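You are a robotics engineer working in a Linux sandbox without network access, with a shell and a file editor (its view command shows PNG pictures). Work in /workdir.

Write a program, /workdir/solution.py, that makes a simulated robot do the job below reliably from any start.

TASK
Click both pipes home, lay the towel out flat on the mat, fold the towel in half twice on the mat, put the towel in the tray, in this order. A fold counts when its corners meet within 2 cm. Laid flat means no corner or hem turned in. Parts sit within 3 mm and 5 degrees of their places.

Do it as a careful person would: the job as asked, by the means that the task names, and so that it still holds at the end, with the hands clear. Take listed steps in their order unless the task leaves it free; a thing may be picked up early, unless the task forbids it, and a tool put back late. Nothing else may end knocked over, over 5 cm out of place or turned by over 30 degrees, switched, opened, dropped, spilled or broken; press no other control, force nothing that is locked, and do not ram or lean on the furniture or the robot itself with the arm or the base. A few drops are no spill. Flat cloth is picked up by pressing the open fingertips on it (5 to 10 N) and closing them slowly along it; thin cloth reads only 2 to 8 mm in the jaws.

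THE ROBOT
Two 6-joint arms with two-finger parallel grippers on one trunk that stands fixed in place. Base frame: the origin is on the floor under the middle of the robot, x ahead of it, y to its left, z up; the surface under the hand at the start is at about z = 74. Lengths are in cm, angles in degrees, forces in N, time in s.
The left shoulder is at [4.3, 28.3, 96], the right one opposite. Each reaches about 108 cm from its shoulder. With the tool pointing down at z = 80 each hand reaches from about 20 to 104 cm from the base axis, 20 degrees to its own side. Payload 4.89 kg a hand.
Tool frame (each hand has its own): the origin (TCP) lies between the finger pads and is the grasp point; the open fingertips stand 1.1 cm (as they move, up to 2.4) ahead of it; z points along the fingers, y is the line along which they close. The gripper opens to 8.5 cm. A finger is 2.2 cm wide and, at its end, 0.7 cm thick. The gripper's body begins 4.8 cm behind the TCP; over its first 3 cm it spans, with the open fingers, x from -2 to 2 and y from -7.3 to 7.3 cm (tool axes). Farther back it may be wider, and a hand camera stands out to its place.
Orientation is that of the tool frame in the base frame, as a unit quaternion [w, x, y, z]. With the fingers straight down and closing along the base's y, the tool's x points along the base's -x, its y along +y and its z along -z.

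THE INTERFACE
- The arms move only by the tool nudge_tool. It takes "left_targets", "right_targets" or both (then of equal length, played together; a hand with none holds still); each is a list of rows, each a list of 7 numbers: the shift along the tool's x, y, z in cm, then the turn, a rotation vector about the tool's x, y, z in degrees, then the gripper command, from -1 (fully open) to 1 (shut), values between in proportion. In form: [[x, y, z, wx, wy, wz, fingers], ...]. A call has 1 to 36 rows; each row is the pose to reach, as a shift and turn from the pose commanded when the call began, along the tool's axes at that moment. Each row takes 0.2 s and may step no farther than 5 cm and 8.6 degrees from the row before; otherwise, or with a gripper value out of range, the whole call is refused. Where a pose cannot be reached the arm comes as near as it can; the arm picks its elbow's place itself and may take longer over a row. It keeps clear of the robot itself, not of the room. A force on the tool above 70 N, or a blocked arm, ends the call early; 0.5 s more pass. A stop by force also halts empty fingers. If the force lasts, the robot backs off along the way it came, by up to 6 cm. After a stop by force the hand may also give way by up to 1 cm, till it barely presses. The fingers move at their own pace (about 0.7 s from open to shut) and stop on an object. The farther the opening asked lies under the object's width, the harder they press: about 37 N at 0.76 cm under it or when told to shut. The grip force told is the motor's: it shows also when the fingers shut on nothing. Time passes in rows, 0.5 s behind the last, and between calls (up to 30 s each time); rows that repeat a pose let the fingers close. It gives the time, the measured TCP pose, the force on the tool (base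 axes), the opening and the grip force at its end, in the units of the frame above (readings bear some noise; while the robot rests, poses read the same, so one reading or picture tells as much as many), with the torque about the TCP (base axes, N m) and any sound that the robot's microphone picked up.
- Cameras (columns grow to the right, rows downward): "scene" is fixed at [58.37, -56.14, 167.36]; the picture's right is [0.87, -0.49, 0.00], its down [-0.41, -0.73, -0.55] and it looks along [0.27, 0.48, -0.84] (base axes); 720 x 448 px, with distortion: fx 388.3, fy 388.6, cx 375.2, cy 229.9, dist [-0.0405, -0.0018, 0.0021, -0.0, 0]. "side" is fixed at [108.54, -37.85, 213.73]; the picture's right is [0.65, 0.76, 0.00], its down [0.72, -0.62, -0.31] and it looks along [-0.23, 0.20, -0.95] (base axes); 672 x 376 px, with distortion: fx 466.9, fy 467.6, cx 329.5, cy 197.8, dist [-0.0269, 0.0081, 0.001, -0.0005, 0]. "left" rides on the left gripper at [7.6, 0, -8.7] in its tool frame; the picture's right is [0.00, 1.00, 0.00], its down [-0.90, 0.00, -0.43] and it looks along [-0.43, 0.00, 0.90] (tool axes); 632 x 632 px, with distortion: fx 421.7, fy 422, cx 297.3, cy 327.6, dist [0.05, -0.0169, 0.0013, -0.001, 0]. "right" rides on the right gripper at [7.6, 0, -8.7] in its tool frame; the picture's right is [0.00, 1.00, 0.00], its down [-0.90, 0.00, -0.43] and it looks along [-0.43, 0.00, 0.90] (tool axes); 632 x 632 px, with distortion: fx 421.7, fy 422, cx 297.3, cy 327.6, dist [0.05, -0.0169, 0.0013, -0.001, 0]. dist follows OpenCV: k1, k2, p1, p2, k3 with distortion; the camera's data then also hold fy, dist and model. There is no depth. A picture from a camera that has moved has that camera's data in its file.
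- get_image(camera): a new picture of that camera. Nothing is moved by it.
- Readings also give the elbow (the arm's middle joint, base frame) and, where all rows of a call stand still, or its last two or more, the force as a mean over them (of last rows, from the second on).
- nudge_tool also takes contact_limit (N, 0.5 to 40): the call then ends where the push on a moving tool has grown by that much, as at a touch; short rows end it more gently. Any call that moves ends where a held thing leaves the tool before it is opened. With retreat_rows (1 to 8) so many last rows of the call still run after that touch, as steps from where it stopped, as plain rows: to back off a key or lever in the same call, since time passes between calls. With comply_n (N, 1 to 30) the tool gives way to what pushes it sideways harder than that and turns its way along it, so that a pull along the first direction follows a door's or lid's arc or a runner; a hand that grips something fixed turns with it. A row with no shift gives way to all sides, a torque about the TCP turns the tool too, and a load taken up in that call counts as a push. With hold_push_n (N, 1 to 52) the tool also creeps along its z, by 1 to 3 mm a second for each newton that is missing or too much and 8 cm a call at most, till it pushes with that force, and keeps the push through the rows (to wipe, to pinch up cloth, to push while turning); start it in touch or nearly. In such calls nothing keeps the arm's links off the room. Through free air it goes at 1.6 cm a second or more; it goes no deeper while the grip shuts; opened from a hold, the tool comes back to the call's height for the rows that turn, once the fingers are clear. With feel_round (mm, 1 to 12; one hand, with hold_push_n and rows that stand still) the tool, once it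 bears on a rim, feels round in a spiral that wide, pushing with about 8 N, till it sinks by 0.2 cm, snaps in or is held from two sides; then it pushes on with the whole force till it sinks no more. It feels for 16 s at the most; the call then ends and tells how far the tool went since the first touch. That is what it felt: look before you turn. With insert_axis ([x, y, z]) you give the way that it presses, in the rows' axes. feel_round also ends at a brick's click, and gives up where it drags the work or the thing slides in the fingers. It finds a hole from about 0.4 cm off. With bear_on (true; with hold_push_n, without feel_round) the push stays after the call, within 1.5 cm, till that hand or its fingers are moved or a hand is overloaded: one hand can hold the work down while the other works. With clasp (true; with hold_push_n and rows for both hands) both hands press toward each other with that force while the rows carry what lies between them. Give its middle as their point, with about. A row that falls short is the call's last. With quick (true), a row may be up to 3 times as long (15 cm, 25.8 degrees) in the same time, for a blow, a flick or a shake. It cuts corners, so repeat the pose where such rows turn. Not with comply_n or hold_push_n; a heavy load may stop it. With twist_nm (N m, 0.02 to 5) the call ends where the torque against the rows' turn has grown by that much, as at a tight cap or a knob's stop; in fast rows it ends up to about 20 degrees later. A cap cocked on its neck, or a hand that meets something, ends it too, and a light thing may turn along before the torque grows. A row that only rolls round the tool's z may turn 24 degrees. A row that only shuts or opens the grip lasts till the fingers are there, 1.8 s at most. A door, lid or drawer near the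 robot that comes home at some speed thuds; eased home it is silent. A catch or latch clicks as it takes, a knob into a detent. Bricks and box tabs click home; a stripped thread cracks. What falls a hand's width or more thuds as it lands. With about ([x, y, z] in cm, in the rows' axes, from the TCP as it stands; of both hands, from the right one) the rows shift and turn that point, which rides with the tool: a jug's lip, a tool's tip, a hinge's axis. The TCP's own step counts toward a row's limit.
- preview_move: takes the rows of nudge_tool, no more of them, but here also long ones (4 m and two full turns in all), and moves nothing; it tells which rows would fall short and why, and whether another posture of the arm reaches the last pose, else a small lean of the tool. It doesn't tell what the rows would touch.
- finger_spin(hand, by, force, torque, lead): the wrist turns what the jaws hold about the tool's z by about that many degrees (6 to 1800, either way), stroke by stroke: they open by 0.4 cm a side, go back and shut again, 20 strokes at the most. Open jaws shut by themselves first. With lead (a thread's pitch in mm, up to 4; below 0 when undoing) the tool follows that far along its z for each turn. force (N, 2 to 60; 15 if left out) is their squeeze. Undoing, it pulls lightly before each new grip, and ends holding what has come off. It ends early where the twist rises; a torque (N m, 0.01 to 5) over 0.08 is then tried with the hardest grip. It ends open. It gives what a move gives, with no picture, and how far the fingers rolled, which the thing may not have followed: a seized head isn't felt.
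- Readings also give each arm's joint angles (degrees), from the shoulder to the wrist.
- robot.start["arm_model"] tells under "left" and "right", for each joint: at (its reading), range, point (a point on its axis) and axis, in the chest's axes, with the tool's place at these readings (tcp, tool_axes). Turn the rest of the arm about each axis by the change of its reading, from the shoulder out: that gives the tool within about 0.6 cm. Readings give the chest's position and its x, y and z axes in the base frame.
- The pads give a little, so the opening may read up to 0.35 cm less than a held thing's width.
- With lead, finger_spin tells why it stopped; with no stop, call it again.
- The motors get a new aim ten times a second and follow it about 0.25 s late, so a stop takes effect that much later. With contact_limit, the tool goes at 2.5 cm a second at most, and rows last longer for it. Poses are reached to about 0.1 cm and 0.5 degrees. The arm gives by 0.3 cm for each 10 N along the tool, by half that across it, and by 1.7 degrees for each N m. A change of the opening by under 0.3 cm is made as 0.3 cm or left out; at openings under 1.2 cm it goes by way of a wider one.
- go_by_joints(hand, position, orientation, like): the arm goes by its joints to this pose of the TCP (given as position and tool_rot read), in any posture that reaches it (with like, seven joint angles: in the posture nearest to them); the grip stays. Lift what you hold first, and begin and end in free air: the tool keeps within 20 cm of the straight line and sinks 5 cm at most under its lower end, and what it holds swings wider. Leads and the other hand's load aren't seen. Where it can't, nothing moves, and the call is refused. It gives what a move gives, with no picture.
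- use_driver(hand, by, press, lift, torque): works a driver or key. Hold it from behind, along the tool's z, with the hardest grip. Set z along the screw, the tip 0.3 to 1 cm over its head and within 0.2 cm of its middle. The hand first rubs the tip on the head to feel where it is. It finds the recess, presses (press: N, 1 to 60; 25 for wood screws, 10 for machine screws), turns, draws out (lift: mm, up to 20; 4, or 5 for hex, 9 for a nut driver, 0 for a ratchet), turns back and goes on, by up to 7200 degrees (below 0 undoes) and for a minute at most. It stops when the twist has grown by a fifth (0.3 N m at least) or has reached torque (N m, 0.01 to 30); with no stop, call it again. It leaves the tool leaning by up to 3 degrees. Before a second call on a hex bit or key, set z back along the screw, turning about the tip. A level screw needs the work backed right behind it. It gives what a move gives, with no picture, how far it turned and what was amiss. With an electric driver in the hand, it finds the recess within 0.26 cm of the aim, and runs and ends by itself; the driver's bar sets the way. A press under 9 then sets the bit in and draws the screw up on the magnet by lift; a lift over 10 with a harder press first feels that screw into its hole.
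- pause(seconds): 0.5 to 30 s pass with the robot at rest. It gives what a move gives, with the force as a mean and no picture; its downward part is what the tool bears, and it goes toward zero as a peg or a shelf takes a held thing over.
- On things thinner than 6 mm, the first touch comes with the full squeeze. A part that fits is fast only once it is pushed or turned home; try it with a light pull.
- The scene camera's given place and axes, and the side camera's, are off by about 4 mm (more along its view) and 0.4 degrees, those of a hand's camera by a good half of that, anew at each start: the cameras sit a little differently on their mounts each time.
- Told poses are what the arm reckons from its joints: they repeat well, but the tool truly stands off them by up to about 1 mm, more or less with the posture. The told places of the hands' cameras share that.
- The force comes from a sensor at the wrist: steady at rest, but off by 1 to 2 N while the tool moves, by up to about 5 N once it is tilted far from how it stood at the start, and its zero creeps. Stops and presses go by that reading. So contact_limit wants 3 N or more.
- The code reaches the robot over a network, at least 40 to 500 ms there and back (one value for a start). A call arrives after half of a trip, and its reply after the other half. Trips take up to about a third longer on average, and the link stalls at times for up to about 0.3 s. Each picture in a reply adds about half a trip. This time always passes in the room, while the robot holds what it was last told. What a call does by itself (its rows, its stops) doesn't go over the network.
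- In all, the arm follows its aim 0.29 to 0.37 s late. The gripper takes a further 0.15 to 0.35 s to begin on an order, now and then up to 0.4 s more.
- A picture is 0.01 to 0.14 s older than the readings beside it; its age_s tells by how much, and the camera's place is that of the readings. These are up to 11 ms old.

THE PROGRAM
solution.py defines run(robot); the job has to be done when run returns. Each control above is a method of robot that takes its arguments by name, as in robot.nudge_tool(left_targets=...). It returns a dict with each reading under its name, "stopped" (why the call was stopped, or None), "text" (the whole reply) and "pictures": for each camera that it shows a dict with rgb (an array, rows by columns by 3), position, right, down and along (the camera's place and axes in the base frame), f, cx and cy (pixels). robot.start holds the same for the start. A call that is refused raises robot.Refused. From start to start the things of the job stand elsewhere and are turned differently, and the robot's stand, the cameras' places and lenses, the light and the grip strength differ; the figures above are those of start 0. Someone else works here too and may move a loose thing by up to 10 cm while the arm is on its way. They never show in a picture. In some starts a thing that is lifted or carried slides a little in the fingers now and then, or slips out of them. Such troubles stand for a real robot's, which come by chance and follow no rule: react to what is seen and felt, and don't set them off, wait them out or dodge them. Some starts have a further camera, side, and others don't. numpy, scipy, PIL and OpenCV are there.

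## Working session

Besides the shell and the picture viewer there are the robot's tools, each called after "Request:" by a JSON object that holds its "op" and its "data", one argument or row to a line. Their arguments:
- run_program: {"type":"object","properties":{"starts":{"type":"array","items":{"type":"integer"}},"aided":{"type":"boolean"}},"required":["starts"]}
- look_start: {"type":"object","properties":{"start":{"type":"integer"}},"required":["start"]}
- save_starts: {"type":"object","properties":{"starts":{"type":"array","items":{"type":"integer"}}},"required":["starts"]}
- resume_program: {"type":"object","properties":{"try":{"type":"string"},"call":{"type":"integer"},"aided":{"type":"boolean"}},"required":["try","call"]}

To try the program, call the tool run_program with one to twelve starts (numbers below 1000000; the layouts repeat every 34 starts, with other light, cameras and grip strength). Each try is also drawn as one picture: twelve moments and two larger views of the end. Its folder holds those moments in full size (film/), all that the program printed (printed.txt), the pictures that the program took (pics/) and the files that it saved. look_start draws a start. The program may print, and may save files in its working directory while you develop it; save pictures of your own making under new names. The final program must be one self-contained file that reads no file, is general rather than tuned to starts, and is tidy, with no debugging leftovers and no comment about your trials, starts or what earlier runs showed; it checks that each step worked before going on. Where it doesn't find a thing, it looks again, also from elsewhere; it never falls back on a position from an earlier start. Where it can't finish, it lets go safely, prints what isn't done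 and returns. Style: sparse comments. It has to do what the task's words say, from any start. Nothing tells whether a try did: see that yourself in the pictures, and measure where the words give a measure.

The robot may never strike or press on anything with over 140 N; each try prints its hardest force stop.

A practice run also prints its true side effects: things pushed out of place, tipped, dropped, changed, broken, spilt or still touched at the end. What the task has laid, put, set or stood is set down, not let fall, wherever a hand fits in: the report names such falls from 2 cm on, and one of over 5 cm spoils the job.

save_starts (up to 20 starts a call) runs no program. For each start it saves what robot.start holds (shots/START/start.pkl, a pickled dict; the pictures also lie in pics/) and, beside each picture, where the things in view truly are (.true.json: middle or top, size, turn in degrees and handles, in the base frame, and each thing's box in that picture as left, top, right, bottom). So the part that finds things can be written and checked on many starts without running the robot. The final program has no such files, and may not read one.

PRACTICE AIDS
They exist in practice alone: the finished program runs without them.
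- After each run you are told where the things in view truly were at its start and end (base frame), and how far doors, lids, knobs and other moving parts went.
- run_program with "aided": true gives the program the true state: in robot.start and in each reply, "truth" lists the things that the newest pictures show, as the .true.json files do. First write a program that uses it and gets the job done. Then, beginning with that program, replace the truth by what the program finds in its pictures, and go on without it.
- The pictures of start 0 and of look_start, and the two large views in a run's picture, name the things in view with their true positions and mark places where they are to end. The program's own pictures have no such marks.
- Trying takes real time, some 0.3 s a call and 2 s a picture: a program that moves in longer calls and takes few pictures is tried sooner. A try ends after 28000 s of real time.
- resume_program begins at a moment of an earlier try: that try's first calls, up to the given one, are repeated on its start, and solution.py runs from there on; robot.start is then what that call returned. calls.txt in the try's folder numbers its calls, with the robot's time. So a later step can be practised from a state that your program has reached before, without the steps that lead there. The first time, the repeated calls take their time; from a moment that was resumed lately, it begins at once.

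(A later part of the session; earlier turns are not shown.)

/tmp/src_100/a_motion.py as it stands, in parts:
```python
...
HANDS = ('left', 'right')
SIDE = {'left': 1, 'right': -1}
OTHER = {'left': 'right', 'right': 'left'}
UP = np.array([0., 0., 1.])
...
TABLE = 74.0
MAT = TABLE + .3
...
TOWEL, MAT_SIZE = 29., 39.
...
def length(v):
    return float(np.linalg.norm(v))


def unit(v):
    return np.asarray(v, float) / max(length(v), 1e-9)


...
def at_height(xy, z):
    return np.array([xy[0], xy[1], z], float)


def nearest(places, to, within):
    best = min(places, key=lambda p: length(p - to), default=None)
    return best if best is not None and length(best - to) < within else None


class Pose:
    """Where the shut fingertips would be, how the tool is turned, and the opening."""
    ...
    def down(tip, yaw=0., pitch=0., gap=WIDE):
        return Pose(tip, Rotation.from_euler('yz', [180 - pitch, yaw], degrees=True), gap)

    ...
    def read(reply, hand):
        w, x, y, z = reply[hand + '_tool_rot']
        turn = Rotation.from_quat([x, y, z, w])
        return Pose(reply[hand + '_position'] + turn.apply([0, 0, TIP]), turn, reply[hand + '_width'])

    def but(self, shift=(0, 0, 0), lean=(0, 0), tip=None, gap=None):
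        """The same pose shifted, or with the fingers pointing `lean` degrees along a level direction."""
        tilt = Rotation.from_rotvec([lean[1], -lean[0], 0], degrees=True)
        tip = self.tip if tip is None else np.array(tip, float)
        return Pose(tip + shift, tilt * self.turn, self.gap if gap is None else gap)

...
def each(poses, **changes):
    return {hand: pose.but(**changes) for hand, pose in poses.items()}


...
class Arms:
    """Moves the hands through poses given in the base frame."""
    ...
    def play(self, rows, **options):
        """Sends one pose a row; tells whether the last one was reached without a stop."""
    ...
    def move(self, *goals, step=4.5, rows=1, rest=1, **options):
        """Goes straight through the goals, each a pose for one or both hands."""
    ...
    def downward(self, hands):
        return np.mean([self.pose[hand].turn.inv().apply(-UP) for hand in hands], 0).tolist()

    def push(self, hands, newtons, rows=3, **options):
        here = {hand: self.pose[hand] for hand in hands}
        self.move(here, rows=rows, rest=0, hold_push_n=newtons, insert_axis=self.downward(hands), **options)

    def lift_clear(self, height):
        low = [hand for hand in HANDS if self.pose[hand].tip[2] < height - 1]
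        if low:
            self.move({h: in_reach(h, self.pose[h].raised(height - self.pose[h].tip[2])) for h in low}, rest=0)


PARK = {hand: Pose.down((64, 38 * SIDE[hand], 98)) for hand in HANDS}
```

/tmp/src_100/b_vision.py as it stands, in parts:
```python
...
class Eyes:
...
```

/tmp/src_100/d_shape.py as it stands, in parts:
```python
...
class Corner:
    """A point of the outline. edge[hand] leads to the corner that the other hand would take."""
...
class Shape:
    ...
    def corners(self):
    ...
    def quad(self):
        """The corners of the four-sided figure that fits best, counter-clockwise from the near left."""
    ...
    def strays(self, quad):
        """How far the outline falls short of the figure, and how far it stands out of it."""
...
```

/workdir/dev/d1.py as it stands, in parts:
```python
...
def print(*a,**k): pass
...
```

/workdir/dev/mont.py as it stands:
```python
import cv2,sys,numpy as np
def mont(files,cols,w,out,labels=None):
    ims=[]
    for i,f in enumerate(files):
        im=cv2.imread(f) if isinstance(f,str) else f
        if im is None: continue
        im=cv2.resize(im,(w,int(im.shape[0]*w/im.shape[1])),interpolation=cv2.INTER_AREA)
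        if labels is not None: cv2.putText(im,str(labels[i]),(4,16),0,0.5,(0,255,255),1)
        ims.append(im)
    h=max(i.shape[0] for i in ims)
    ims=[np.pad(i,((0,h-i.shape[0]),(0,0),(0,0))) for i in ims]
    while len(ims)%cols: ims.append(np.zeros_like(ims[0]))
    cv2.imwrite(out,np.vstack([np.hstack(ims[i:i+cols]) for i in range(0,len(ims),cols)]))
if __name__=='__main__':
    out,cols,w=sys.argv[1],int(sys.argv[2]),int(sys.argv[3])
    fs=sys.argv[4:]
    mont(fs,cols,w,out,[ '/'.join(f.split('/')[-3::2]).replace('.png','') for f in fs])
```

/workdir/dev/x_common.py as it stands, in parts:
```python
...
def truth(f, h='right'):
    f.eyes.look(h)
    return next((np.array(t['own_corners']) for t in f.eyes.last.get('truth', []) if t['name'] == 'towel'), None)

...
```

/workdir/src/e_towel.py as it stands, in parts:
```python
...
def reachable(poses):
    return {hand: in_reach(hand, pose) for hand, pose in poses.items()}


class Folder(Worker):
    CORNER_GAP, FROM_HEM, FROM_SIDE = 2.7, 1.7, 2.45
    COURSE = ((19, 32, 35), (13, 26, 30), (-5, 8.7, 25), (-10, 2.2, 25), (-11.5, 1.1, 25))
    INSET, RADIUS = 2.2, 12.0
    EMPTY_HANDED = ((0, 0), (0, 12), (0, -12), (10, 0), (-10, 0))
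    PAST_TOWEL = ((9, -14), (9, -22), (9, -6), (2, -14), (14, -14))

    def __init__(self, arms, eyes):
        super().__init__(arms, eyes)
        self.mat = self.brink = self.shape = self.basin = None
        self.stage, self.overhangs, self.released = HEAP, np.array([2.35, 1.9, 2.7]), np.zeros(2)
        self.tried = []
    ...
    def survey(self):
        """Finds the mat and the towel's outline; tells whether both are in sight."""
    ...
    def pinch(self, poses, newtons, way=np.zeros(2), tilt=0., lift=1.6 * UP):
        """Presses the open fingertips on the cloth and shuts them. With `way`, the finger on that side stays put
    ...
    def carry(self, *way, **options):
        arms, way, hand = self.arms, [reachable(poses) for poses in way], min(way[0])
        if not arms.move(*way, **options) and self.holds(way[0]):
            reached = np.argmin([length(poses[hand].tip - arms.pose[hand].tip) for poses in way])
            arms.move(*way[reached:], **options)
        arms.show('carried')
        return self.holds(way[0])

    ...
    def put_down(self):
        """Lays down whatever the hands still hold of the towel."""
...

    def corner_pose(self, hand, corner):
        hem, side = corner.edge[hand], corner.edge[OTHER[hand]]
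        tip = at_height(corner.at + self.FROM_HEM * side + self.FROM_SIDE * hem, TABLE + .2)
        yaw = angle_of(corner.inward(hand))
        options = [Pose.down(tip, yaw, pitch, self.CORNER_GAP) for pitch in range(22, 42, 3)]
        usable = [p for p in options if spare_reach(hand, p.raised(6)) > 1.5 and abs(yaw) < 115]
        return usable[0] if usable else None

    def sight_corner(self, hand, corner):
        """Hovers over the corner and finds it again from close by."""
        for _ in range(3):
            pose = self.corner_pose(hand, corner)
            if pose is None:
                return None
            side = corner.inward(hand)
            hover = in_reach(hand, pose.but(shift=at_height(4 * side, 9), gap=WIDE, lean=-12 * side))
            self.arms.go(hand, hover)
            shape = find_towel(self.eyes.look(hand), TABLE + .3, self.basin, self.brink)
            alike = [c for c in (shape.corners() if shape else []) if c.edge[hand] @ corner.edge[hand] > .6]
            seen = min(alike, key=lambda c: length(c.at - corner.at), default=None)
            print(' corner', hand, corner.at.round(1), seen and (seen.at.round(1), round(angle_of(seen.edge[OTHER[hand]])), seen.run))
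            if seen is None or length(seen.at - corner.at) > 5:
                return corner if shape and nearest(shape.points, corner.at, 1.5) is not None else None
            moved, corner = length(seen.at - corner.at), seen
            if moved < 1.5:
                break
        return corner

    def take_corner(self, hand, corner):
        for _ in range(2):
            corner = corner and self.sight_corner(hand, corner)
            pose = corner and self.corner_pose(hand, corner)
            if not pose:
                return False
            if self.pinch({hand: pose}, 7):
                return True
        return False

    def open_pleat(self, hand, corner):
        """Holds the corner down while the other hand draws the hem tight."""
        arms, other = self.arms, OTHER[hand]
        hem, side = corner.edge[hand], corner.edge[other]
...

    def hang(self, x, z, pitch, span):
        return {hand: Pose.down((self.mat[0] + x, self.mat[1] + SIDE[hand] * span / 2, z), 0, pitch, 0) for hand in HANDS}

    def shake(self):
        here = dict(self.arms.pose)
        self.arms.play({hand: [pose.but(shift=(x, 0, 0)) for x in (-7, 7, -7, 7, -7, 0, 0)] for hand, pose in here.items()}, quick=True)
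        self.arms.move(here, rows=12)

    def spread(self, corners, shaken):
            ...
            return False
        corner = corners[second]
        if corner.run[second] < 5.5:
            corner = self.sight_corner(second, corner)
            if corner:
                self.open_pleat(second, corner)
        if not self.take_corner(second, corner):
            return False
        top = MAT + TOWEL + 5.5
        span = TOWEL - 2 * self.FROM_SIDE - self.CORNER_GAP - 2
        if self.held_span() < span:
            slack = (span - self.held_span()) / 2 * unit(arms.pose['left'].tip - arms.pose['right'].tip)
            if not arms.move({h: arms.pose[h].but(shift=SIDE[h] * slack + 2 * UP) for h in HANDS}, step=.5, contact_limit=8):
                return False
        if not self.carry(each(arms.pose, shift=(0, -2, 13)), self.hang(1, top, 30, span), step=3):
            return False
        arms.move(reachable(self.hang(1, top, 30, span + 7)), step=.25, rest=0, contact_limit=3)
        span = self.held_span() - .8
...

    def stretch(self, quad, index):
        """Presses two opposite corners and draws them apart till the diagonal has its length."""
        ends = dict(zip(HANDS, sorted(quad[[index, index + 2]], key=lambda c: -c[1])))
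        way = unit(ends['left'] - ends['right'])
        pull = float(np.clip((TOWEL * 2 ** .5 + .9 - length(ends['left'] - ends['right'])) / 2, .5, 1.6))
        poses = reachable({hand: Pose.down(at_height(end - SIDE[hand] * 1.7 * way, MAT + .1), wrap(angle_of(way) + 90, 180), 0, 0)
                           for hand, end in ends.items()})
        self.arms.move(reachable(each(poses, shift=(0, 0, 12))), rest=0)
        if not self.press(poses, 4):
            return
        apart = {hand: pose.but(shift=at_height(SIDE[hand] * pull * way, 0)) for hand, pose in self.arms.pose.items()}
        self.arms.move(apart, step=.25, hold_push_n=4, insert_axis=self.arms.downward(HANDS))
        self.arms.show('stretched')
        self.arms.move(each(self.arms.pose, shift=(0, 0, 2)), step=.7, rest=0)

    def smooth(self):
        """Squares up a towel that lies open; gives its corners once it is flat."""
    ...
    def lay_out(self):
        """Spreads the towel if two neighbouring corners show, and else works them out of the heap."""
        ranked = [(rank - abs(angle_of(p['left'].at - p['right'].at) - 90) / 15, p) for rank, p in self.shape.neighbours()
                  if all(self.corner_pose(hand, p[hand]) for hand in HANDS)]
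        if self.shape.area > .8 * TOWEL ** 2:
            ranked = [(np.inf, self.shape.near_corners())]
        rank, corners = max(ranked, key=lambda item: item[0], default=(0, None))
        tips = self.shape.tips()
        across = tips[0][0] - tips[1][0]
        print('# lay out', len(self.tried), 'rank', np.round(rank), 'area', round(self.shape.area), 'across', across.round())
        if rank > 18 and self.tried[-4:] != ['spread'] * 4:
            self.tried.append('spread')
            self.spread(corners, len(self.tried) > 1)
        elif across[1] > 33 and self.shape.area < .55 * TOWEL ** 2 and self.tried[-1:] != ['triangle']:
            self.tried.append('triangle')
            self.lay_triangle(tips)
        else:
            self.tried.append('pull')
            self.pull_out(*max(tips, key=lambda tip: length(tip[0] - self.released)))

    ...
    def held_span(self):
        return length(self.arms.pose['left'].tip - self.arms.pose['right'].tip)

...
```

View /workdir/dev/m.png

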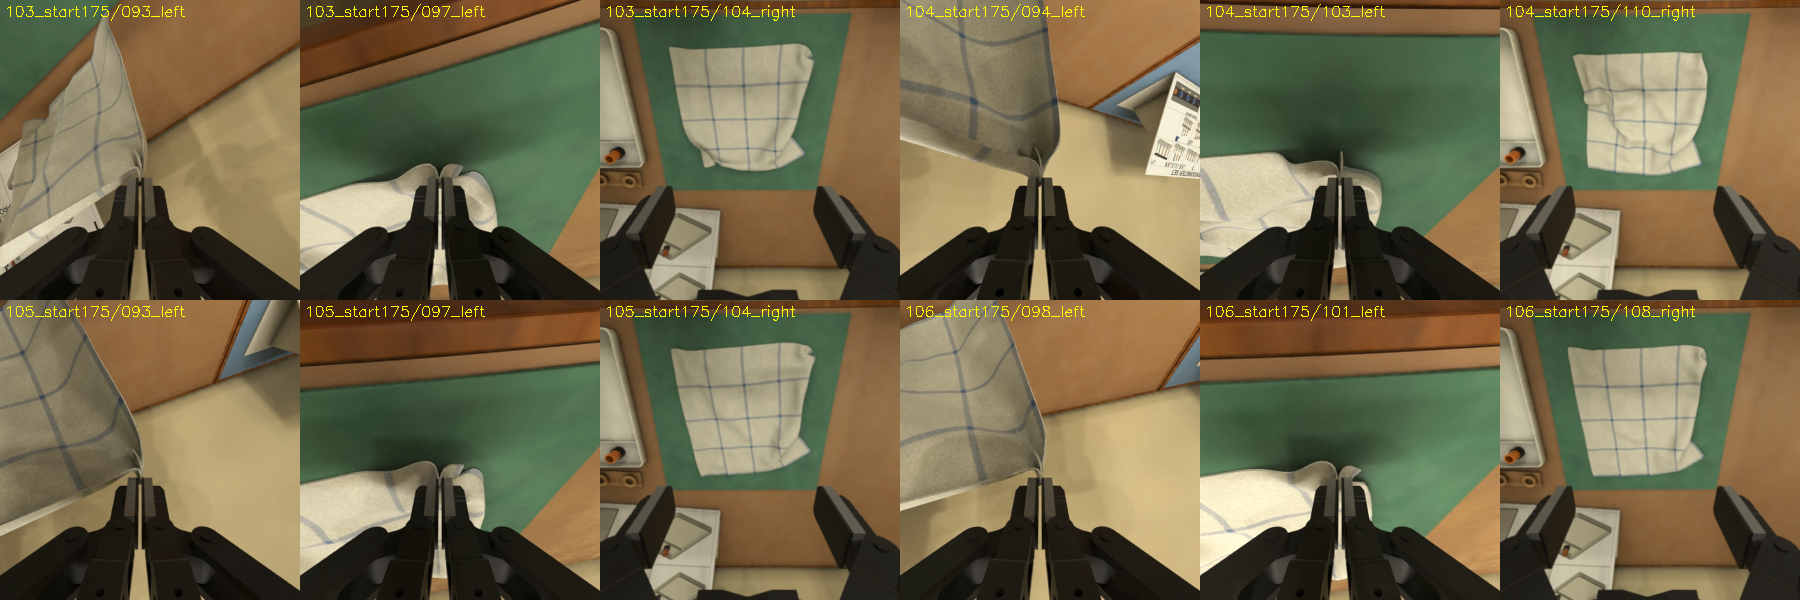

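```bash
cd /workdir && cat src/d_shape.py; for s in 174 175; do echo "== $s $(grep get_image runs/100_start$s/calls.txt | awk '$2>135 && $2<180 {printf "%s:%s ", $1,$2}')"; done; grep -E "^# lay out|^measure" runs/100_start174/log.txt | sed 's/measure.*sides/   sides/' | tail -16;  grep -E "^# lay out|^measure" runs/100_start175/log.txt | sed 's/measure.*sides/   sides/' | tail -12
```

```text
# ---------------------------------------------------------------- the towel's outline

SPACING = .1
BRINK_MARGIN = .6


def fit_line(points):
    dx, dy, x, y = cv2.fitLine(np.float32(points), cv2.DIST_HUBER, .1, .01, .01).ravel().astype(float)
    return np.array([x, y]), np.array([dx, dy])


def crossing(first, second):
    (p, u), (q, v) = first, second
    return p + u * np.linalg.lstsq(np.column_stack([u, -v]), q - p, rcond=None)[0][0]


class Corner:
    """A point of the outline. edge[hand] leads to the corner that the other hand would take."""

    def __init__(self, index, at, edge):
        self.index, self.at, self.edge = index, at, edge
        self.run, self.blue, self.doubt = dict.fromkeys(HANDS, TOWEL), {}, 0.

    def inward(self, hand):
        return SIDE[hand] * left_of(self.edge[hand])


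class Shape:
    """The towel's outline on a level plane, counter-clockwise."""

    def __init__(self, view, outline, z):
        self.view, self.z = view, z
        inside = cv2.drawContours(np.zeros(view.light.shape, np.uint8), [outline.astype(np.int32)], 0, 1, -1) > 0
        blueness = view.tint[..., 1]
        bluish = inside & (blueness > np.median(blueness[inside]) + .04)
        self.blue = bluish & ~view.burnt
        ridges = cv2.morphologyEx(blueness, cv2.MORPH_TOPHAT, np.ones((21, 21), np.uint8))
        self.striped = float(opened(bluish & (ridges > .06), 3)[inside].mean())
        self.burnt = float(view.burnt[inside].mean())
        self.white = float(view.shows['white'][inside].mean())
        cut = view.cut_off(outline)
        points = view.places(gaussian_filter1d(outline, 1.2, axis=0, mode='wrap'), z)
        if cv2.contourArea(np.float32(points), oriented=True) < 0:
            points, cut = points[::-1], cut[::-1]
        along = np.concatenate([[0], np.cumsum(np.linalg.norm(np.diff(points, axis=0), axis=1))])
        steps = np.arange(0, along[-1], SPACING)
        self.points = np.column_stack([np.interp(steps, along, column) for column in points.T])
        self.cut = np.interp(steps, along, cut) > 0
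        self.area = cv2.contourArea(np.float32(self.points))
        self.middle = (self.points.min(0) + self.points.max(0)) / 2
        self.whole = self.cut.mean() < .02

    def stretch(self, index, start, end):
        steps = np.arange(round(start / SPACING), round(end / SPACING), 1 if end > start else -1)
        return self.points[(index + steps) % len(self.points)]

    def corners(self):
        back, ahead = (np.roll(self.points, k, 0) - self.points for k in (18, -18))
        inner = np.degrees(np.arctan2(ahead[:, 0] * back[:, 1] - ahead[:, 1] * back[:, 0], np.sum(ahead * back, 1))) % 360
        sharpest = (inner == minimum_filter1d(inner, 31, mode='wrap')) & (inner < 125)
        found = []
        for index in np.flatnonzero(sharpest & ~maximum_filter1d(self.cut, 31, mode='wrap')):
            lines = {hand: fit_line(self.stretch(index, .4 * SIDE[hand], 2.6 * SIDE[hand])) for hand in HANDS}
            at = crossing(*lines.values())
            edge = {hand: way * np.sign((point - at) @ way) for hand, (point, way) in lines.items()}
            cosine = edge['left'] @ edge['right']
            if not -.42 < cosine < .87 or length(at - self.points[index]) > .55 + 2 * max(cosine - .3, 0):
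                continue
            found.append(self.describe(Corner(index, at, edge)))
        return found

    def blue_share(self, corner, hand, alongs, inwards):
        places = [at_height(corner.at + a * corner.edge[hand] + i * corner.edge[OTHER[hand]], self.z)
                  for a in alongs for i in inwards]
        return float(np.mean(np.nan_to_num(self.view.sample(self.blue, places))))

    def describe(self, corner):
        for hand, way in corner.edge.items():
            onward = self.stretch(corner.index, 0, TOWEL * SIDE[hand])
            bend = np.abs((onward[15:] - onward[:-15]) @ left_of(way)) > .6
            corner.run[hand] = SPACING * (15 + (np.argmax(bend) if bend.any() else len(bend)))
            corner.blue[hand] = self.blue_share(corner, hand, np.arange(1, 2.6, .2), (.15, .3)) > .25
        patch = np.arange(1, 2.5, .15)
        corner.doubt = 25 * abs(corner.edge['left'] @ corner.edge['right']) + 30 * self.blue_share(corner, 'left', patch, patch)
        return corner

    def neighbours(self):
        """Pairs of corners that seem to share a hem, each with a rank for how likely that is."""
        corners, ranked = self.corners(), []
        for left in corners:
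            for right in corners:
                hem = (right.index - left.index) % len(self.points) * SPACING
                if length(left.at - right.at) < 17.5 or hem > 1.25 * TOWEL:
                    continue
                ways = np.diff(self.stretch(left.index, 1, hem - 1)[::10], axis=0)
                winding = sum(max(abs(wrap(angle_of(b) - angle_of(a))) - 8, 0) for a, b in zip(ways, ways[1:]))
                shown = sum(min(run, 6) for c in (left, right) for run in c.run.values())
                rank = (min(hem, 2 * TOWEL - hem) + shown - winding / 15 - left.doubt - right.doubt
                        - 12 * (left.blue['left'] != right.blue['right']))
                print('   pair', left.at.round(1), right.at.round(1), 'hem', round(hem), 'wind', round(winding), 'doubt', round(left.doubt), round(right.doubt), 'rank', round(rank))
                ranked.append((rank, {'left': left, 'right': right}))
        return ranked

    def tips(self):
        """The two points that lie farthest apart, the left one first, each with the way inward."""
        points = self.points[::5]
        apart = np.linalg.norm(points[:, None] - points, axis=-1)
        ends = sorted(np.unravel_index(apart.argmax(), apart.shape), key=lambda i: -points[i, 1])
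        return [(points[i], unit(self.stretch(5 * i, -5, 5).mean(0) - points[i])) for i in ends]

    def quad(self):
        """The corners of the four-sided figure that fits best, counter-clockwise from the near left."""
        corners = cv2.boxPoints(cv2.minAreaRect(np.float32(self.points))).astype(float)
        corners = corners[np.argsort([wrap(angle_of(c - corners.mean(0)) - 270) for c in corners])]
        for _ in range(3):
            lines = []
            for start, end in zip(corners, np.roll(corners, -1, 0)):
                way, offsets = unit(end - start), self.points - start
                near = (np.abs(offsets @ left_of(way)) < 2.5) & (np.abs(offsets @ way / length(end - start) - .5) < .42)
                lines.append(fit_line(self.points[near]) if near.sum() > 20 else (start, way))
            corners = np.array([crossing(lines[i - 1], lines[i]) for i in range(4)])
        return corners

    def near_corners(self):
        """The two corners of an open towel that lie nearest to the robot."""
        quad, corners = self.quad(), {}
        for i, hand in enumerate(HANDS):
            index = np.argmax(self.points @ (quad[i] - quad[i + 2]))
            corners[hand] = Corner(index, self.points[index], {'left': unit(quad[i + 1] - quad[i]), 'right': unit(quad[i - 1] - quad[i])})
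        return corners

    def strays(self, quad):
        """How far the outline falls short of the figure, and how far it stands out of it."""
        figure = np.float32(quad)
        outside = max(-cv2.pointPolygonTest(figure, tuple(map(float, p)), True) for p in self.points[::3])
        border = np.vstack([np.linspace(a, b, 30) for a, b in zip(quad, np.roll(quad, -1, 0))])
        short = max(-cv2.pointPolygonTest(np.float32(self.points), tuple(map(float, p)), True) for p in border)
        return short, outside


def sides_of(quad):
    return np.linalg.norm(np.roll(quad, -1, 0) - quad, axis=1)


def find_towel(view, z, basin, brink):
    """The white thing with blue lines that lies within reach, outside the tray."""
    middle, angle = basin
    tray = [at_height(middle + along * heading(angle) + across * heading(angle + 90), level)
            for along in np.linspace(-11.7, 17.5, 8) for across in (-11.6, 11.6) for level in (TABLE, TRAY_RIM)]
    cloth = (view.shows['white'] | view.shows['blue']) & ~view.hidden & ~view.silhouette(tray)
    if brink:
        rows, columns = np.nonzero(cloth)
        cloth[rows, columns] = (view.places(np.column_stack([columns, rows]), TABLE) - brink[0]) @ brink[1] > BRINK_MARGIN
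    cloth = opened(cloth, 5)
    found = []
    for outline in outlines(cv2.erode(cloth.astype(np.uint8), np.ones((3, 3), np.uint8)), 1500):
        shape = Shape(view, outline, z)
        print('   blob', np.round(shape.middle, 1), round(shape.area), round(shape.striped, 3), round(shape.white, 2), shape.whole)
        if ((shape.striped > .015 or shape.burnt > .3) and shape.white > .7
                and 20 < shape.area < 1.3 * TOWEL ** 2 and 55 < shape.middle[0] < 100):
            found.append(shape)
    return max(found, key=lambda shape: shape.area ** .5 * max(shape.striped, .015), default=None)


def find_mat(view):
    outline = max(outlines(opened(view.shows['mat'] & ~view.hidden, 7), 5000), key=len, default=None)
    if outline is not None:
        middle, size, _ = cv2.minAreaRect(np.float32(view.places(outline, MAT)))
        if min(size) > TOWEL + 4 and view.cut_off(outline).mean() < .15:
            return np.array(middle)


def find_brink(view, mat):
    """A point on the table's front edge, where the brown ends, and the way from there onto the table."""
    xs, points = mat[0] - MAT_SIZE / 2 - np.arange(.5, 10, .05), []
    for y in mat[1] + np.arange(-19, 20, 1):
        red = view.sample(view.tint[..., 0], [(x, y, TABLE) for x in xs])
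        drop = np.nan_to_num(red[:-10] - red[10:])
        if drop.max() > .15:
            points.append((xs[5:-5][drop > .8 * drop.max()].mean(), y))
    points = np.array([p for p in points if abs(p[0] - np.median([x for x, _ in points])) < 1])
    if len(points) > 12:
        point, way = fit_line(points)
        return point, left_of(way) * -np.sign(way[1])
== 174 82:143.7 91:158.6 100:175.5 
== 175 81:139.9 84:144.2 91:156.2 97:163.6 100:168.1 
   sides [29.2 29.2 29.4 29.3] diag 41.5 41.4 strays [1.5 0.1] area 853
# lay out 4 rank inf area 853 across [25. 33.]
   sides [26.5 18.2 29.3  5.6] diag 31.7 27.6 strays [1.8 1.2] area 312
# lay out 5 rank 0 area 312 across [-13.  27.]
   sides [20.7 16.9 27.2  9.7] diag 31.0 22.7 strays [2.4 1.6] area 287
# lay out 6 rank 1.0 area 287 across [-7. 27.]
   sides [28.   6.9 23.  18.4] diag 31.1 24.3 strays [2.8 0.8] area 289
# lay out 7 rank 0 area 289 across [-8. 27.]
   sides [23.7 17.5 25.3 11.7] diag 31.0 25.5 strays [2.2 1.3] area 347
# lay out 8 rank 0 area 347 across [-13.  26.]
   sides [14.3  9.3 34.2 28.4] diag 21.1 35.3 strays [2.  1.3] area 358
# lay out 9 rank 6.0 area 358 across [-10.  34.]
   sides [22.3  6.6 35.5 27.6] diag 28.2 34.1 strays [0.7 1.6] area 428
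# lay out 10 rank 22.0 area 428 across [-1. 36.]
   sides [21.5  7.4 35.8 27.6] diag 28.4 33.7 strays [0.7 1.5] area 428
# lay out 11 rank 20.0 area 428 across [-1. 36.]
   sides [27.7 11.7 29.5 13.4] diag 33.8 28.4 strays [3.3 1.3] area 331
# lay out 5 rank 15.0 area 331 across [-8. 30.]
   sides [34.  25.5 32.1 16. ] diag 23.7 48.9 strays [15.5  2.6] area 366
# lay out 6 rank 0 area 366 across [-4. 34.]
   sides [ 25.7  34.3 105.3  69.6] diag 39.5 74.0 strays [69.5  8.9] area 366
# lay out 7 rank 0 area 366 across [-5. 34.]
   sides [17.2 18.9 48.2 22.7] diag 34.2 36.8 strays [14.5  1.9] area 302
# lay out 8 rank 0 area 302 across [-0. 38.]
   sides [ 6.1 19.5 39.1 28.2] diag 25.4 30.3 strays [1.9 2.6] area 377
# lay out 9 rank 0 area 377 across [ 3. 36.]
   sides [30.9 14.5 19.4 14. ] diag 32.1 23.4 strays [1.5 0.9] area 288
# lay out 10 rank 21.0 area 288 across [-9. 30.]
```

```bash
cd /workdir && python3 - <<'E'
p='src/e_towel.py'
s=open(p).read()
s=s.replace("""    CORNER_GAP, FROM_HEM, FROM_SIDE = 2.7, 1.7, 2.45
    COURSE = ((19, 32, 35), (13, 26, 30), (-5, 8.7, 25), (-10, 2.2, 25), (-11.5, 1.1, 25))
""","""    CORNER_GAP = 2.7
    CORNER_GRIPS = ((1.7, 2.45), (2.6, 3.6), (1.7, 4.4))
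""")
s=s.replace("""    def corner_pose(self, hand, corner):
        hem, side = corner.edge[hand], corner.edge[OTHER[hand]]
        tip = at_height(corner.at + self.FROM_HEM * side + self.FROM_SIDE * hem, TABLE + .2)
""","""    def corner_pose(self, hand, corner, grip=0):
        hem, side = corner.edge[hand], corner.edge[OTHER[hand]]
        from_hem, from_side = self.CORNER_GRIPS[grip % len(self.CORNER_GRIPS)]
        tip = at_height(corner.at + from_hem * side + from_side * hem, TABLE + .2)
""")
s=s.replace("""                return corner if shape and nearest(shape.points, corner.at, 1.5) is not None else None
""","""                return shape and shape.blunt_corner(corner)
""")
s=s.replace("""    def take_corner(self, hand, corner):
        for _ in range(2):
            corner = corner and self.sight_corner(hand, corner)
            pose = corner and self.corner_pose(hand, corner)
            if not pose:
                return False
            if self.pinch({hand: pose}, 7):
                return True
        return False
""","""    def take_corner(self, hand, corner):
        \"\"\"Pinches the corner, elsewhere and harder after each miss.\"\"\"
        first = corner and corner.tucked and self.tried.count('spread') - 1
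        for misses in range(3):
            corner = corner and self.sight_corner(hand, corner)
            pose = corner and self.corner_pose(hand, corner, first + misses)
            if not pose:
                return False
            print('grip', hand, first + misses)
            if self.pinch({hand: pose}, 7 + 2 * misses):
                return True
        return False
""")
old=s[s.index("    def hang(self"):s.index("    def shake(self)")]
s=s.replace(old,'''    def hang(self, x, rise, pitch, span, aside=0., lean=0.):
        """Both hands on the towel's near hem; the left one may lean outward, which turns its side edge out."""
        poses = {hand: Pose.down(at_height(self.mat + (x, aside + SIDE[hand] * span / 2), MAT + rise), 0, pitch, 0) for hand in HANDS}
        return {**poses, 'left': poses['left'].but(lean=(0, lean))}

''')
old=s[s.index("        top = MAT + TOWEL + 5.5\n"):s.index("    def stretch(self, quad, index)")]
s=s.replace(old,'''        top, taut = TOWEL + 5.5, self.shape.area > .8 * TOWEL ** 2
        span = self.held_span() - .5 if taut else TOWEL - 9.6
        if self.held_span() < span:
            slack = (span - self.held_span()) / 2 * unit(arms.pose['left'].tip - arms.pose['right'].tip)
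            if not arms.move({h: arms.pose[h].but(shift=SIDE[h] * slack + 2 * UP) for h in HANDS}, step=.5, contact_limit=8):
                return False
        if not self.carry(each(arms.pose, shift=(0, -2, 13)), self.hang(1, top, 30, span), step=3):
            return False
        if not taut:
            arms.move(reachable(self.hang(1, top, 30, span + 7)), step=.25, rest=0, contact_limit=3)
            span = self.held_span() - .8
        print('span', round(span, 1))
        if shaken and self.carry(self.hang(1, top, 30, span)):
            self.shake()
        return self.lay_down(span)

    def lay_down(self, span):
        """Draws the hanging towel out toward the robot; the hands close in as they land and part as they open."""
        arms = self.arms
        course = ((13, 26, 30, span, 5, 15), (-5, 8.7, 25, span, 1.7, 15), (-10, 2.2, 25, span, 0, 15),
                  (-11.5, 1.1, 25, span - 1.3, -.4, 15), (-12, .6, 25, span - 2.6, -.8, 7))
        if not (self.carry(self.hang(19, TOWEL + 5, 35, span, 5, 15), self.hang(19, TOWEL + 3, 35, span, 5, 15), step=3, rest=3)
                and self.carry(*[self.hang(*place) for place in course], step=2.2, rest=0)):
            return False
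        arms.move(self.hang(-12, .2, 25, span - 3.3, -1), step=.5, rest=0, contact_limit=3)
        arms.push(HANDS, 5)
        gaps = (1.3, 1.3, 1.65, 2, 2.35, 2.7, 3.05, 3.4)
        rows = {hand: [arms.pose[hand].but(gap=gap, shift=(0, SIDE[hand] * (.55 * gap + back), 0))
                       for gap, back in zip(gaps, np.linspace(0, 1.35 + SIDE[hand], len(gaps)))] for hand in HANDS}
        arms.play(rows, hold_push_n=5, insert_axis=arms.downward(HANDS))
        arms.move(each(arms.pose, shift=(0, 0, 2)), step=.7, rest=0)
        return True

''')
s=s.replace("self.tried[-4:] != ['spread'] * 4","self.tried[-7:] != ['spread'] * 7")
open(p,'w').write(s)

p='src/d_shape.py'
s=open(p).read()
s=s.replace("""        self.run, self.blue, self.doubt = dict.fromkeys(HANDS, TOWEL), {}, 0.
""","""        self.run, self.blue, self.doubt, self.tucked = dict.fromkeys(HANDS, TOWEL), {}, 0., False
""")
s=s.replace("""'right': unit(quad[i - 1] - quad[i])})
        return corners
""","""'right': unit(quad[i - 1] - quad[i])})
            corners[hand].tucked = length(self.points[index] - quad[i]) > 1
        return corners

    def blunt_corner(self, like):
        \"\"\"The outermost point of the outline near a corner that has no sharp tip, or None.\"\"\"
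        near = np.flatnonzero((np.linalg.norm(self.points - like.at, axis=1) < 4) & ~self.cut)
        if len(near):
            index = near[np.argmin(self.points[near] @ sum(like.edge.values()))]
            return Corner(index, self.points[index], like.edge)
""")
open(p,'w').write(s)
E
cat > dev/x12.py <<'E'
def rep(f, tag):
    C = next((np.array(t['own_corners']) for t in f.eyes.last.get('truth', []) if t['name'] == 'towel'), None)
    q = f.shape.quad(); print('#R', tag, 'z', C[:, 2].max(), 'D', [round(length(C[i] - C[j]), 1) for i, j in ((0,1),(1,2),(2,3),(3,0),(0,2),(1,3))], np.round(f.shape.strays(q), 1), f.arms.reply['clock'])
def run(robot):
    arms = Arms(robot); eyes = Eyes(robot, arms); f = Folder(arms, eyes); f.basin = (np.array([73.1, -32.8]), 0.)
    resumed = robot.start['clock'] > 10
    if resumed: f.mat = np.array([79., 1.7]); f.tried = ['spread']
    else: arms.lift_clear(100); arms.move(PARK)
    f.survey()
    for i in range(3 if resumed else 4):
        f.lay_out(); f.put_down(); f.survey(); rep(f, f'spread{i}')
        if f.smooth() is not None:
            rep(f, 'FLAT'); return
E
dev/mk.sh 600 src/[a-y]_*.py dev/hook.py dev/x_common.py dev/x12.py
```

```text
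(no output)
```

Request:
{"op": "resume_program", "data": {
  "try": "100_start174",
  "call": 100,
  "aided": true
}}

```text
start 174: the program ran to its end; ended at 334 s after 85 calls; force stops 0; side effects: none; picture: runs/107_start174/film.png
truly, at the start (base frame, cm): overflow pipe middle [94.6, -25.7, 76.6], turned 178.0 degrees; overflow pipe middle [94.4, -32.7, 76.6], turned 178.0 degrees; towel middle [77.6, 34.7, 75.7], its own corners [[74.4, 43.0, 74.1], [81.9, 38.4, 74.1], [79.9, 20.9, 74.5], [66.4, 36.3, 74.2]], 32% lying open; mat top [79.0, 1.7, 74.3], turned -90.0 degrees; wet tray top [73.1, -32.8, 74.4], turned -90.0 degrees; tray middle [76.0, -32.8, 75.4], turned -90.0 degrees; pipe holder middle [94.5, -29.2, 74.8], turned -92.0 degrees
truly, at the end (base frame, cm): overflow pipe middle [87.1, -28.0, 76.4], turned 178.0 degrees; overflow pipe middle [87.0, -38.0, 76.4], turned 178.0 degrees; towel middle [78.8, 2.7, 74.4], its own corners [[92.4, 18.8, 74.7], [94.8, -10.7, 74.4], [65.2, -12.9, 74.4], [63.3, 16.0, 75.4]], 100% lying open; mat top [79.0, 1.7, 74.3], turned -90.0 degrees; wet tray top [73.2, -32.9, 74.4], turned -90.0 degrees
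```

```bash
cd /workdir; grep -hE "#R|NOT ARR|TEXT|^grip|^pinched|^span|corner|lay out|Error" runs/107_start174/log.txt runs/107_start174/printed.txt| cut -c1-200; python3 dev/mont.py dev/m.png 6 300 $(ls runs/107_start174/pics/*.png | grep -v 000_ | grep -v side)
```

```text
# lay out 1 rank inf area 843 across [28. 31.]
 corner right [ 65.8 -13.5] (array([ 65.4, -13.7]), 3, {'left': 29.0, 'right': np.float64(16.400000000000002)})
grip right 0
   NOT ARRIVED 191.1 stopped in row 3 (right hand): the held thing left the tool; the commanded pose is now the measured one {'right': [-0.0, 0.0, -0.4]}
pinched t 191.1 | r [67.32, -11.03, 76.0] F[1.8, -0.4, -1.1] w0.0  stopped in row 3 (right hand): the held thing left the tool; the commanded pose is now the measured one
 corner right [ 65.4 -13.7] (array([ 65.3, -13.4]), -5, {'left': 29.0, 'right': np.float64(3.7)})
grip right 1
pinched t 202.1 | r [68.73, -10.06, 75.81] F[2.1, -0.3, -1.6] w0.15  
 corner left [65.5 14.4] (array([63.6, 12.1]), 1, {'left': np.float64(11.5), 'right': np.float64(2.8000000000000003)})
 corner left [63.6 12.1] (array([63.6, 12.1]), -2, {'left': np.float64(16.2), 'right': np.float64(2.8000000000000003)})
grip left 1
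pinched t 220.4 | l [65.74, 8.41, 76.18] F[-0.3, -0.2, -0.4] w0.2 | r [68.73, -10.05, 75.82] F[1.9, -0.4, -0.9] w0.15  
span 18.2
#R spread0 z 74.9 D [29.3, 25.7, 28.9, 25.0, 41.8, 35.2] [1.5 1.4] 249.8
# lay out 2 rank inf area 711 across [26. 32.]
 corner left [65.  15.3] (array([64.5, 16.3]), -6, {'left': np.float64(14.700000000000001), 'right': np.float64(3.2)})
grip left 0
pinched t 264.9 | l [65.85, 13.76, 76.09] F[-0.5, -0.2, -0.6] w0.2  
 corner right [ 64.1 -13. ] (array([ 62.2, -11.5]), 2, {'left': np.float64(9.1), 'right': np.float64(14.100000000000001)})
 corner right [ 62.2 -11.5] (array([ 62.2, -11.5]), 1, {'left': np.float64(9.1), 'right': np.float64(16.2)})
grip right 2
pinched t 278.1 | l [65.86, 13.75, 76.1] F[-0.5, 0.3, -0.8] w0.2 | r [64.24, -7.12, 76.06] F[1.8, -0.3, -1.1] w0.0  
 corner right [ 62.2 -11.5] (array([ 61.2, -10.8]), -6, {'left': np.float64(9.600000000000001), 'right': np.float64(16.0)})
grip right 3
pinched t 289.9 | l [65.87, 13.75, 76.1] F[-0.2, 0.6, -0.8] w0.2 | r [63.32, -8.58, 75.98] F[2.0, -0.2, -1.4] w0.15  
span 22.0
#R spread1 z 75.5 D [29.0, 29.3, 28.1, 27.3, 41.6, 38.7] [0.4 0.6] 319.0
#R FLAT z 75.4 D [29.6, 29.7, 29.0, 29.2, 41.8, 41.3] [0.4 0.2] 333.9
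```

View /workdir/dev/m.png

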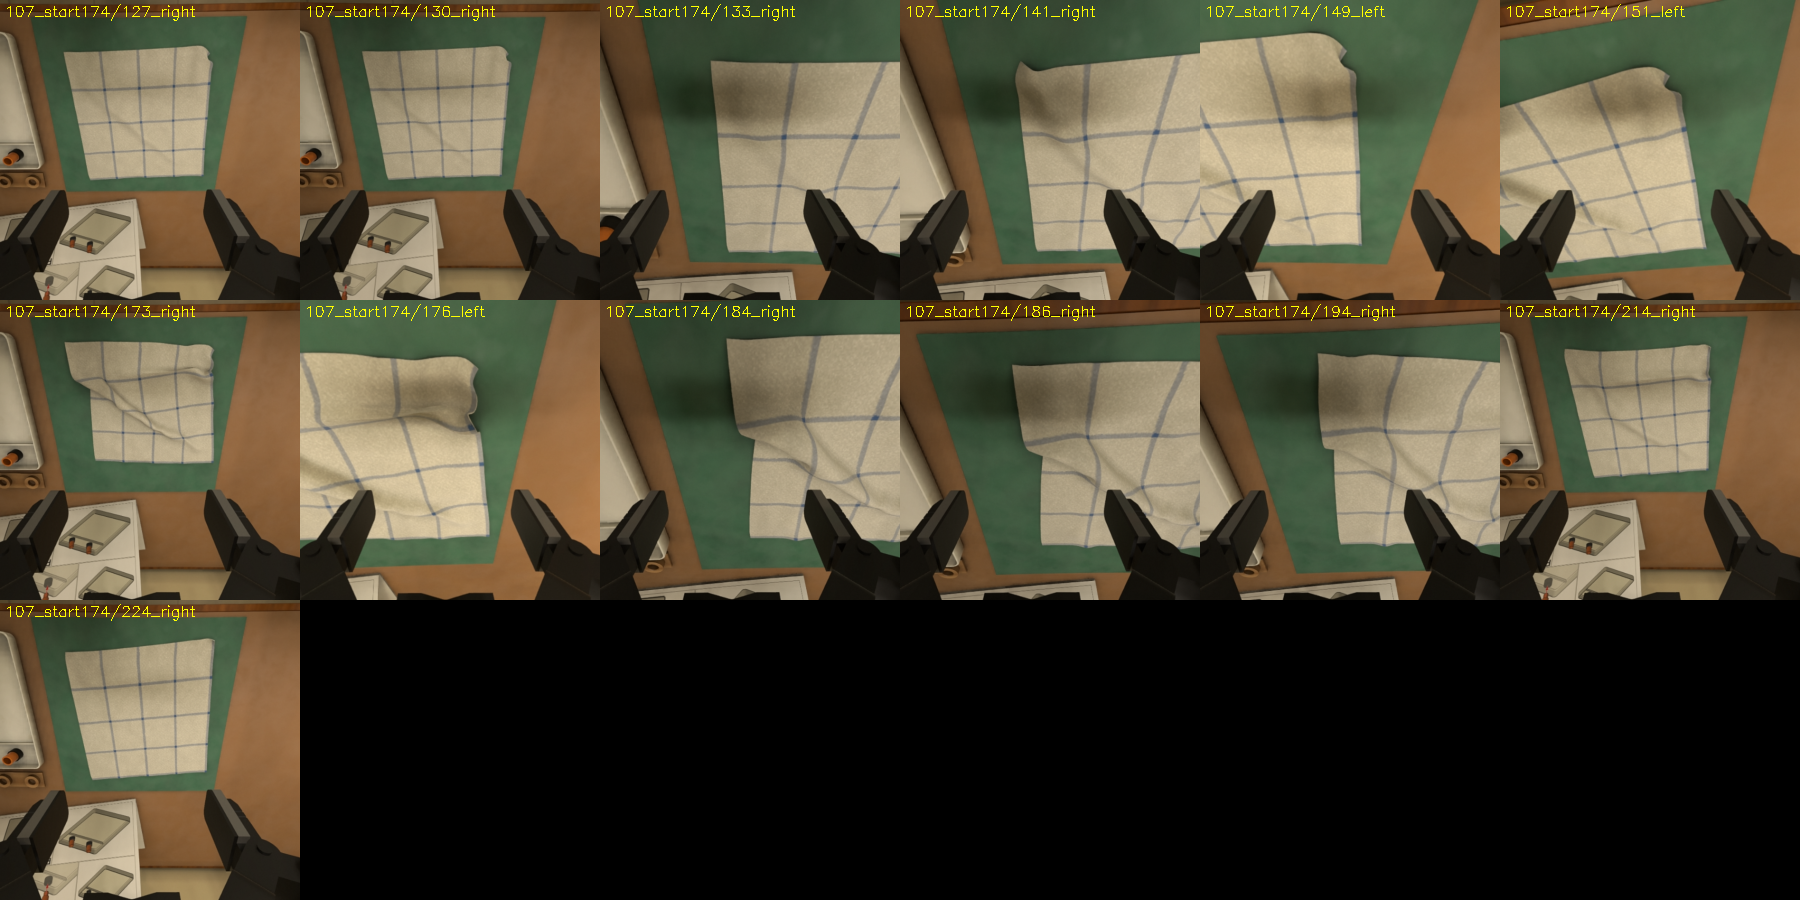

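```bash
cd /workdir && python3 - <<'E'
p='src/e_towel.py'
s=open(p).read()
s=s.replace("""    CORNER_GAP = 2.7
    CORNER_GRIPS = ((1.7, 2.45), (2.6, 3.6), (1.7, 4.4))
""","""    CORNER_GRIPS = ((1.7, 2.45, 2.7), (2.6, 3.6, 3.3), (1.9, 2.9, 3.5))
""")
s=s.replace("from_hem, from_side = self","from_hem, from_side, gap = self")
s=s.replace("Pose.down(tip, yaw, pitch, self.CORNER_GAP)","Pose.down(tip, yaw, pitch, gap)")
s=s.replace("""(-5, 8.7, 25, span, 1.7, 15), (-10, 2.2, 25, span, 0, 15),
                  (-11.5, 1.1, 25, span - 1.3, -.4, 15), (-12, .6, 25, span - 2.6, -.8, 7))""","""(-5.5, 8.7, 25, span, 1.7, 15), (-11, 2.2, 25, span, 0, 15),
                  (-12.3, 1.1, 25, span - 1.3, -.4, 15), (-12.6, .6, 25, span - 2.6, -.8, 7))""")
s=s.replace("self.hang(-12, .2, 25, span - 3.3, -1)","self.hang(-12.6, .2, 25, span - 3.3, -1)")
open(p,'w').write(s)
E
grep -n "CORNER_GAP\|FROM_SIDE\|COURSE" src/*.py; dev/mk.sh 560 src/[a-y]_*.py dev/hook.py dev/x_common.py dev/x12.py
```

```text
(no output)
```

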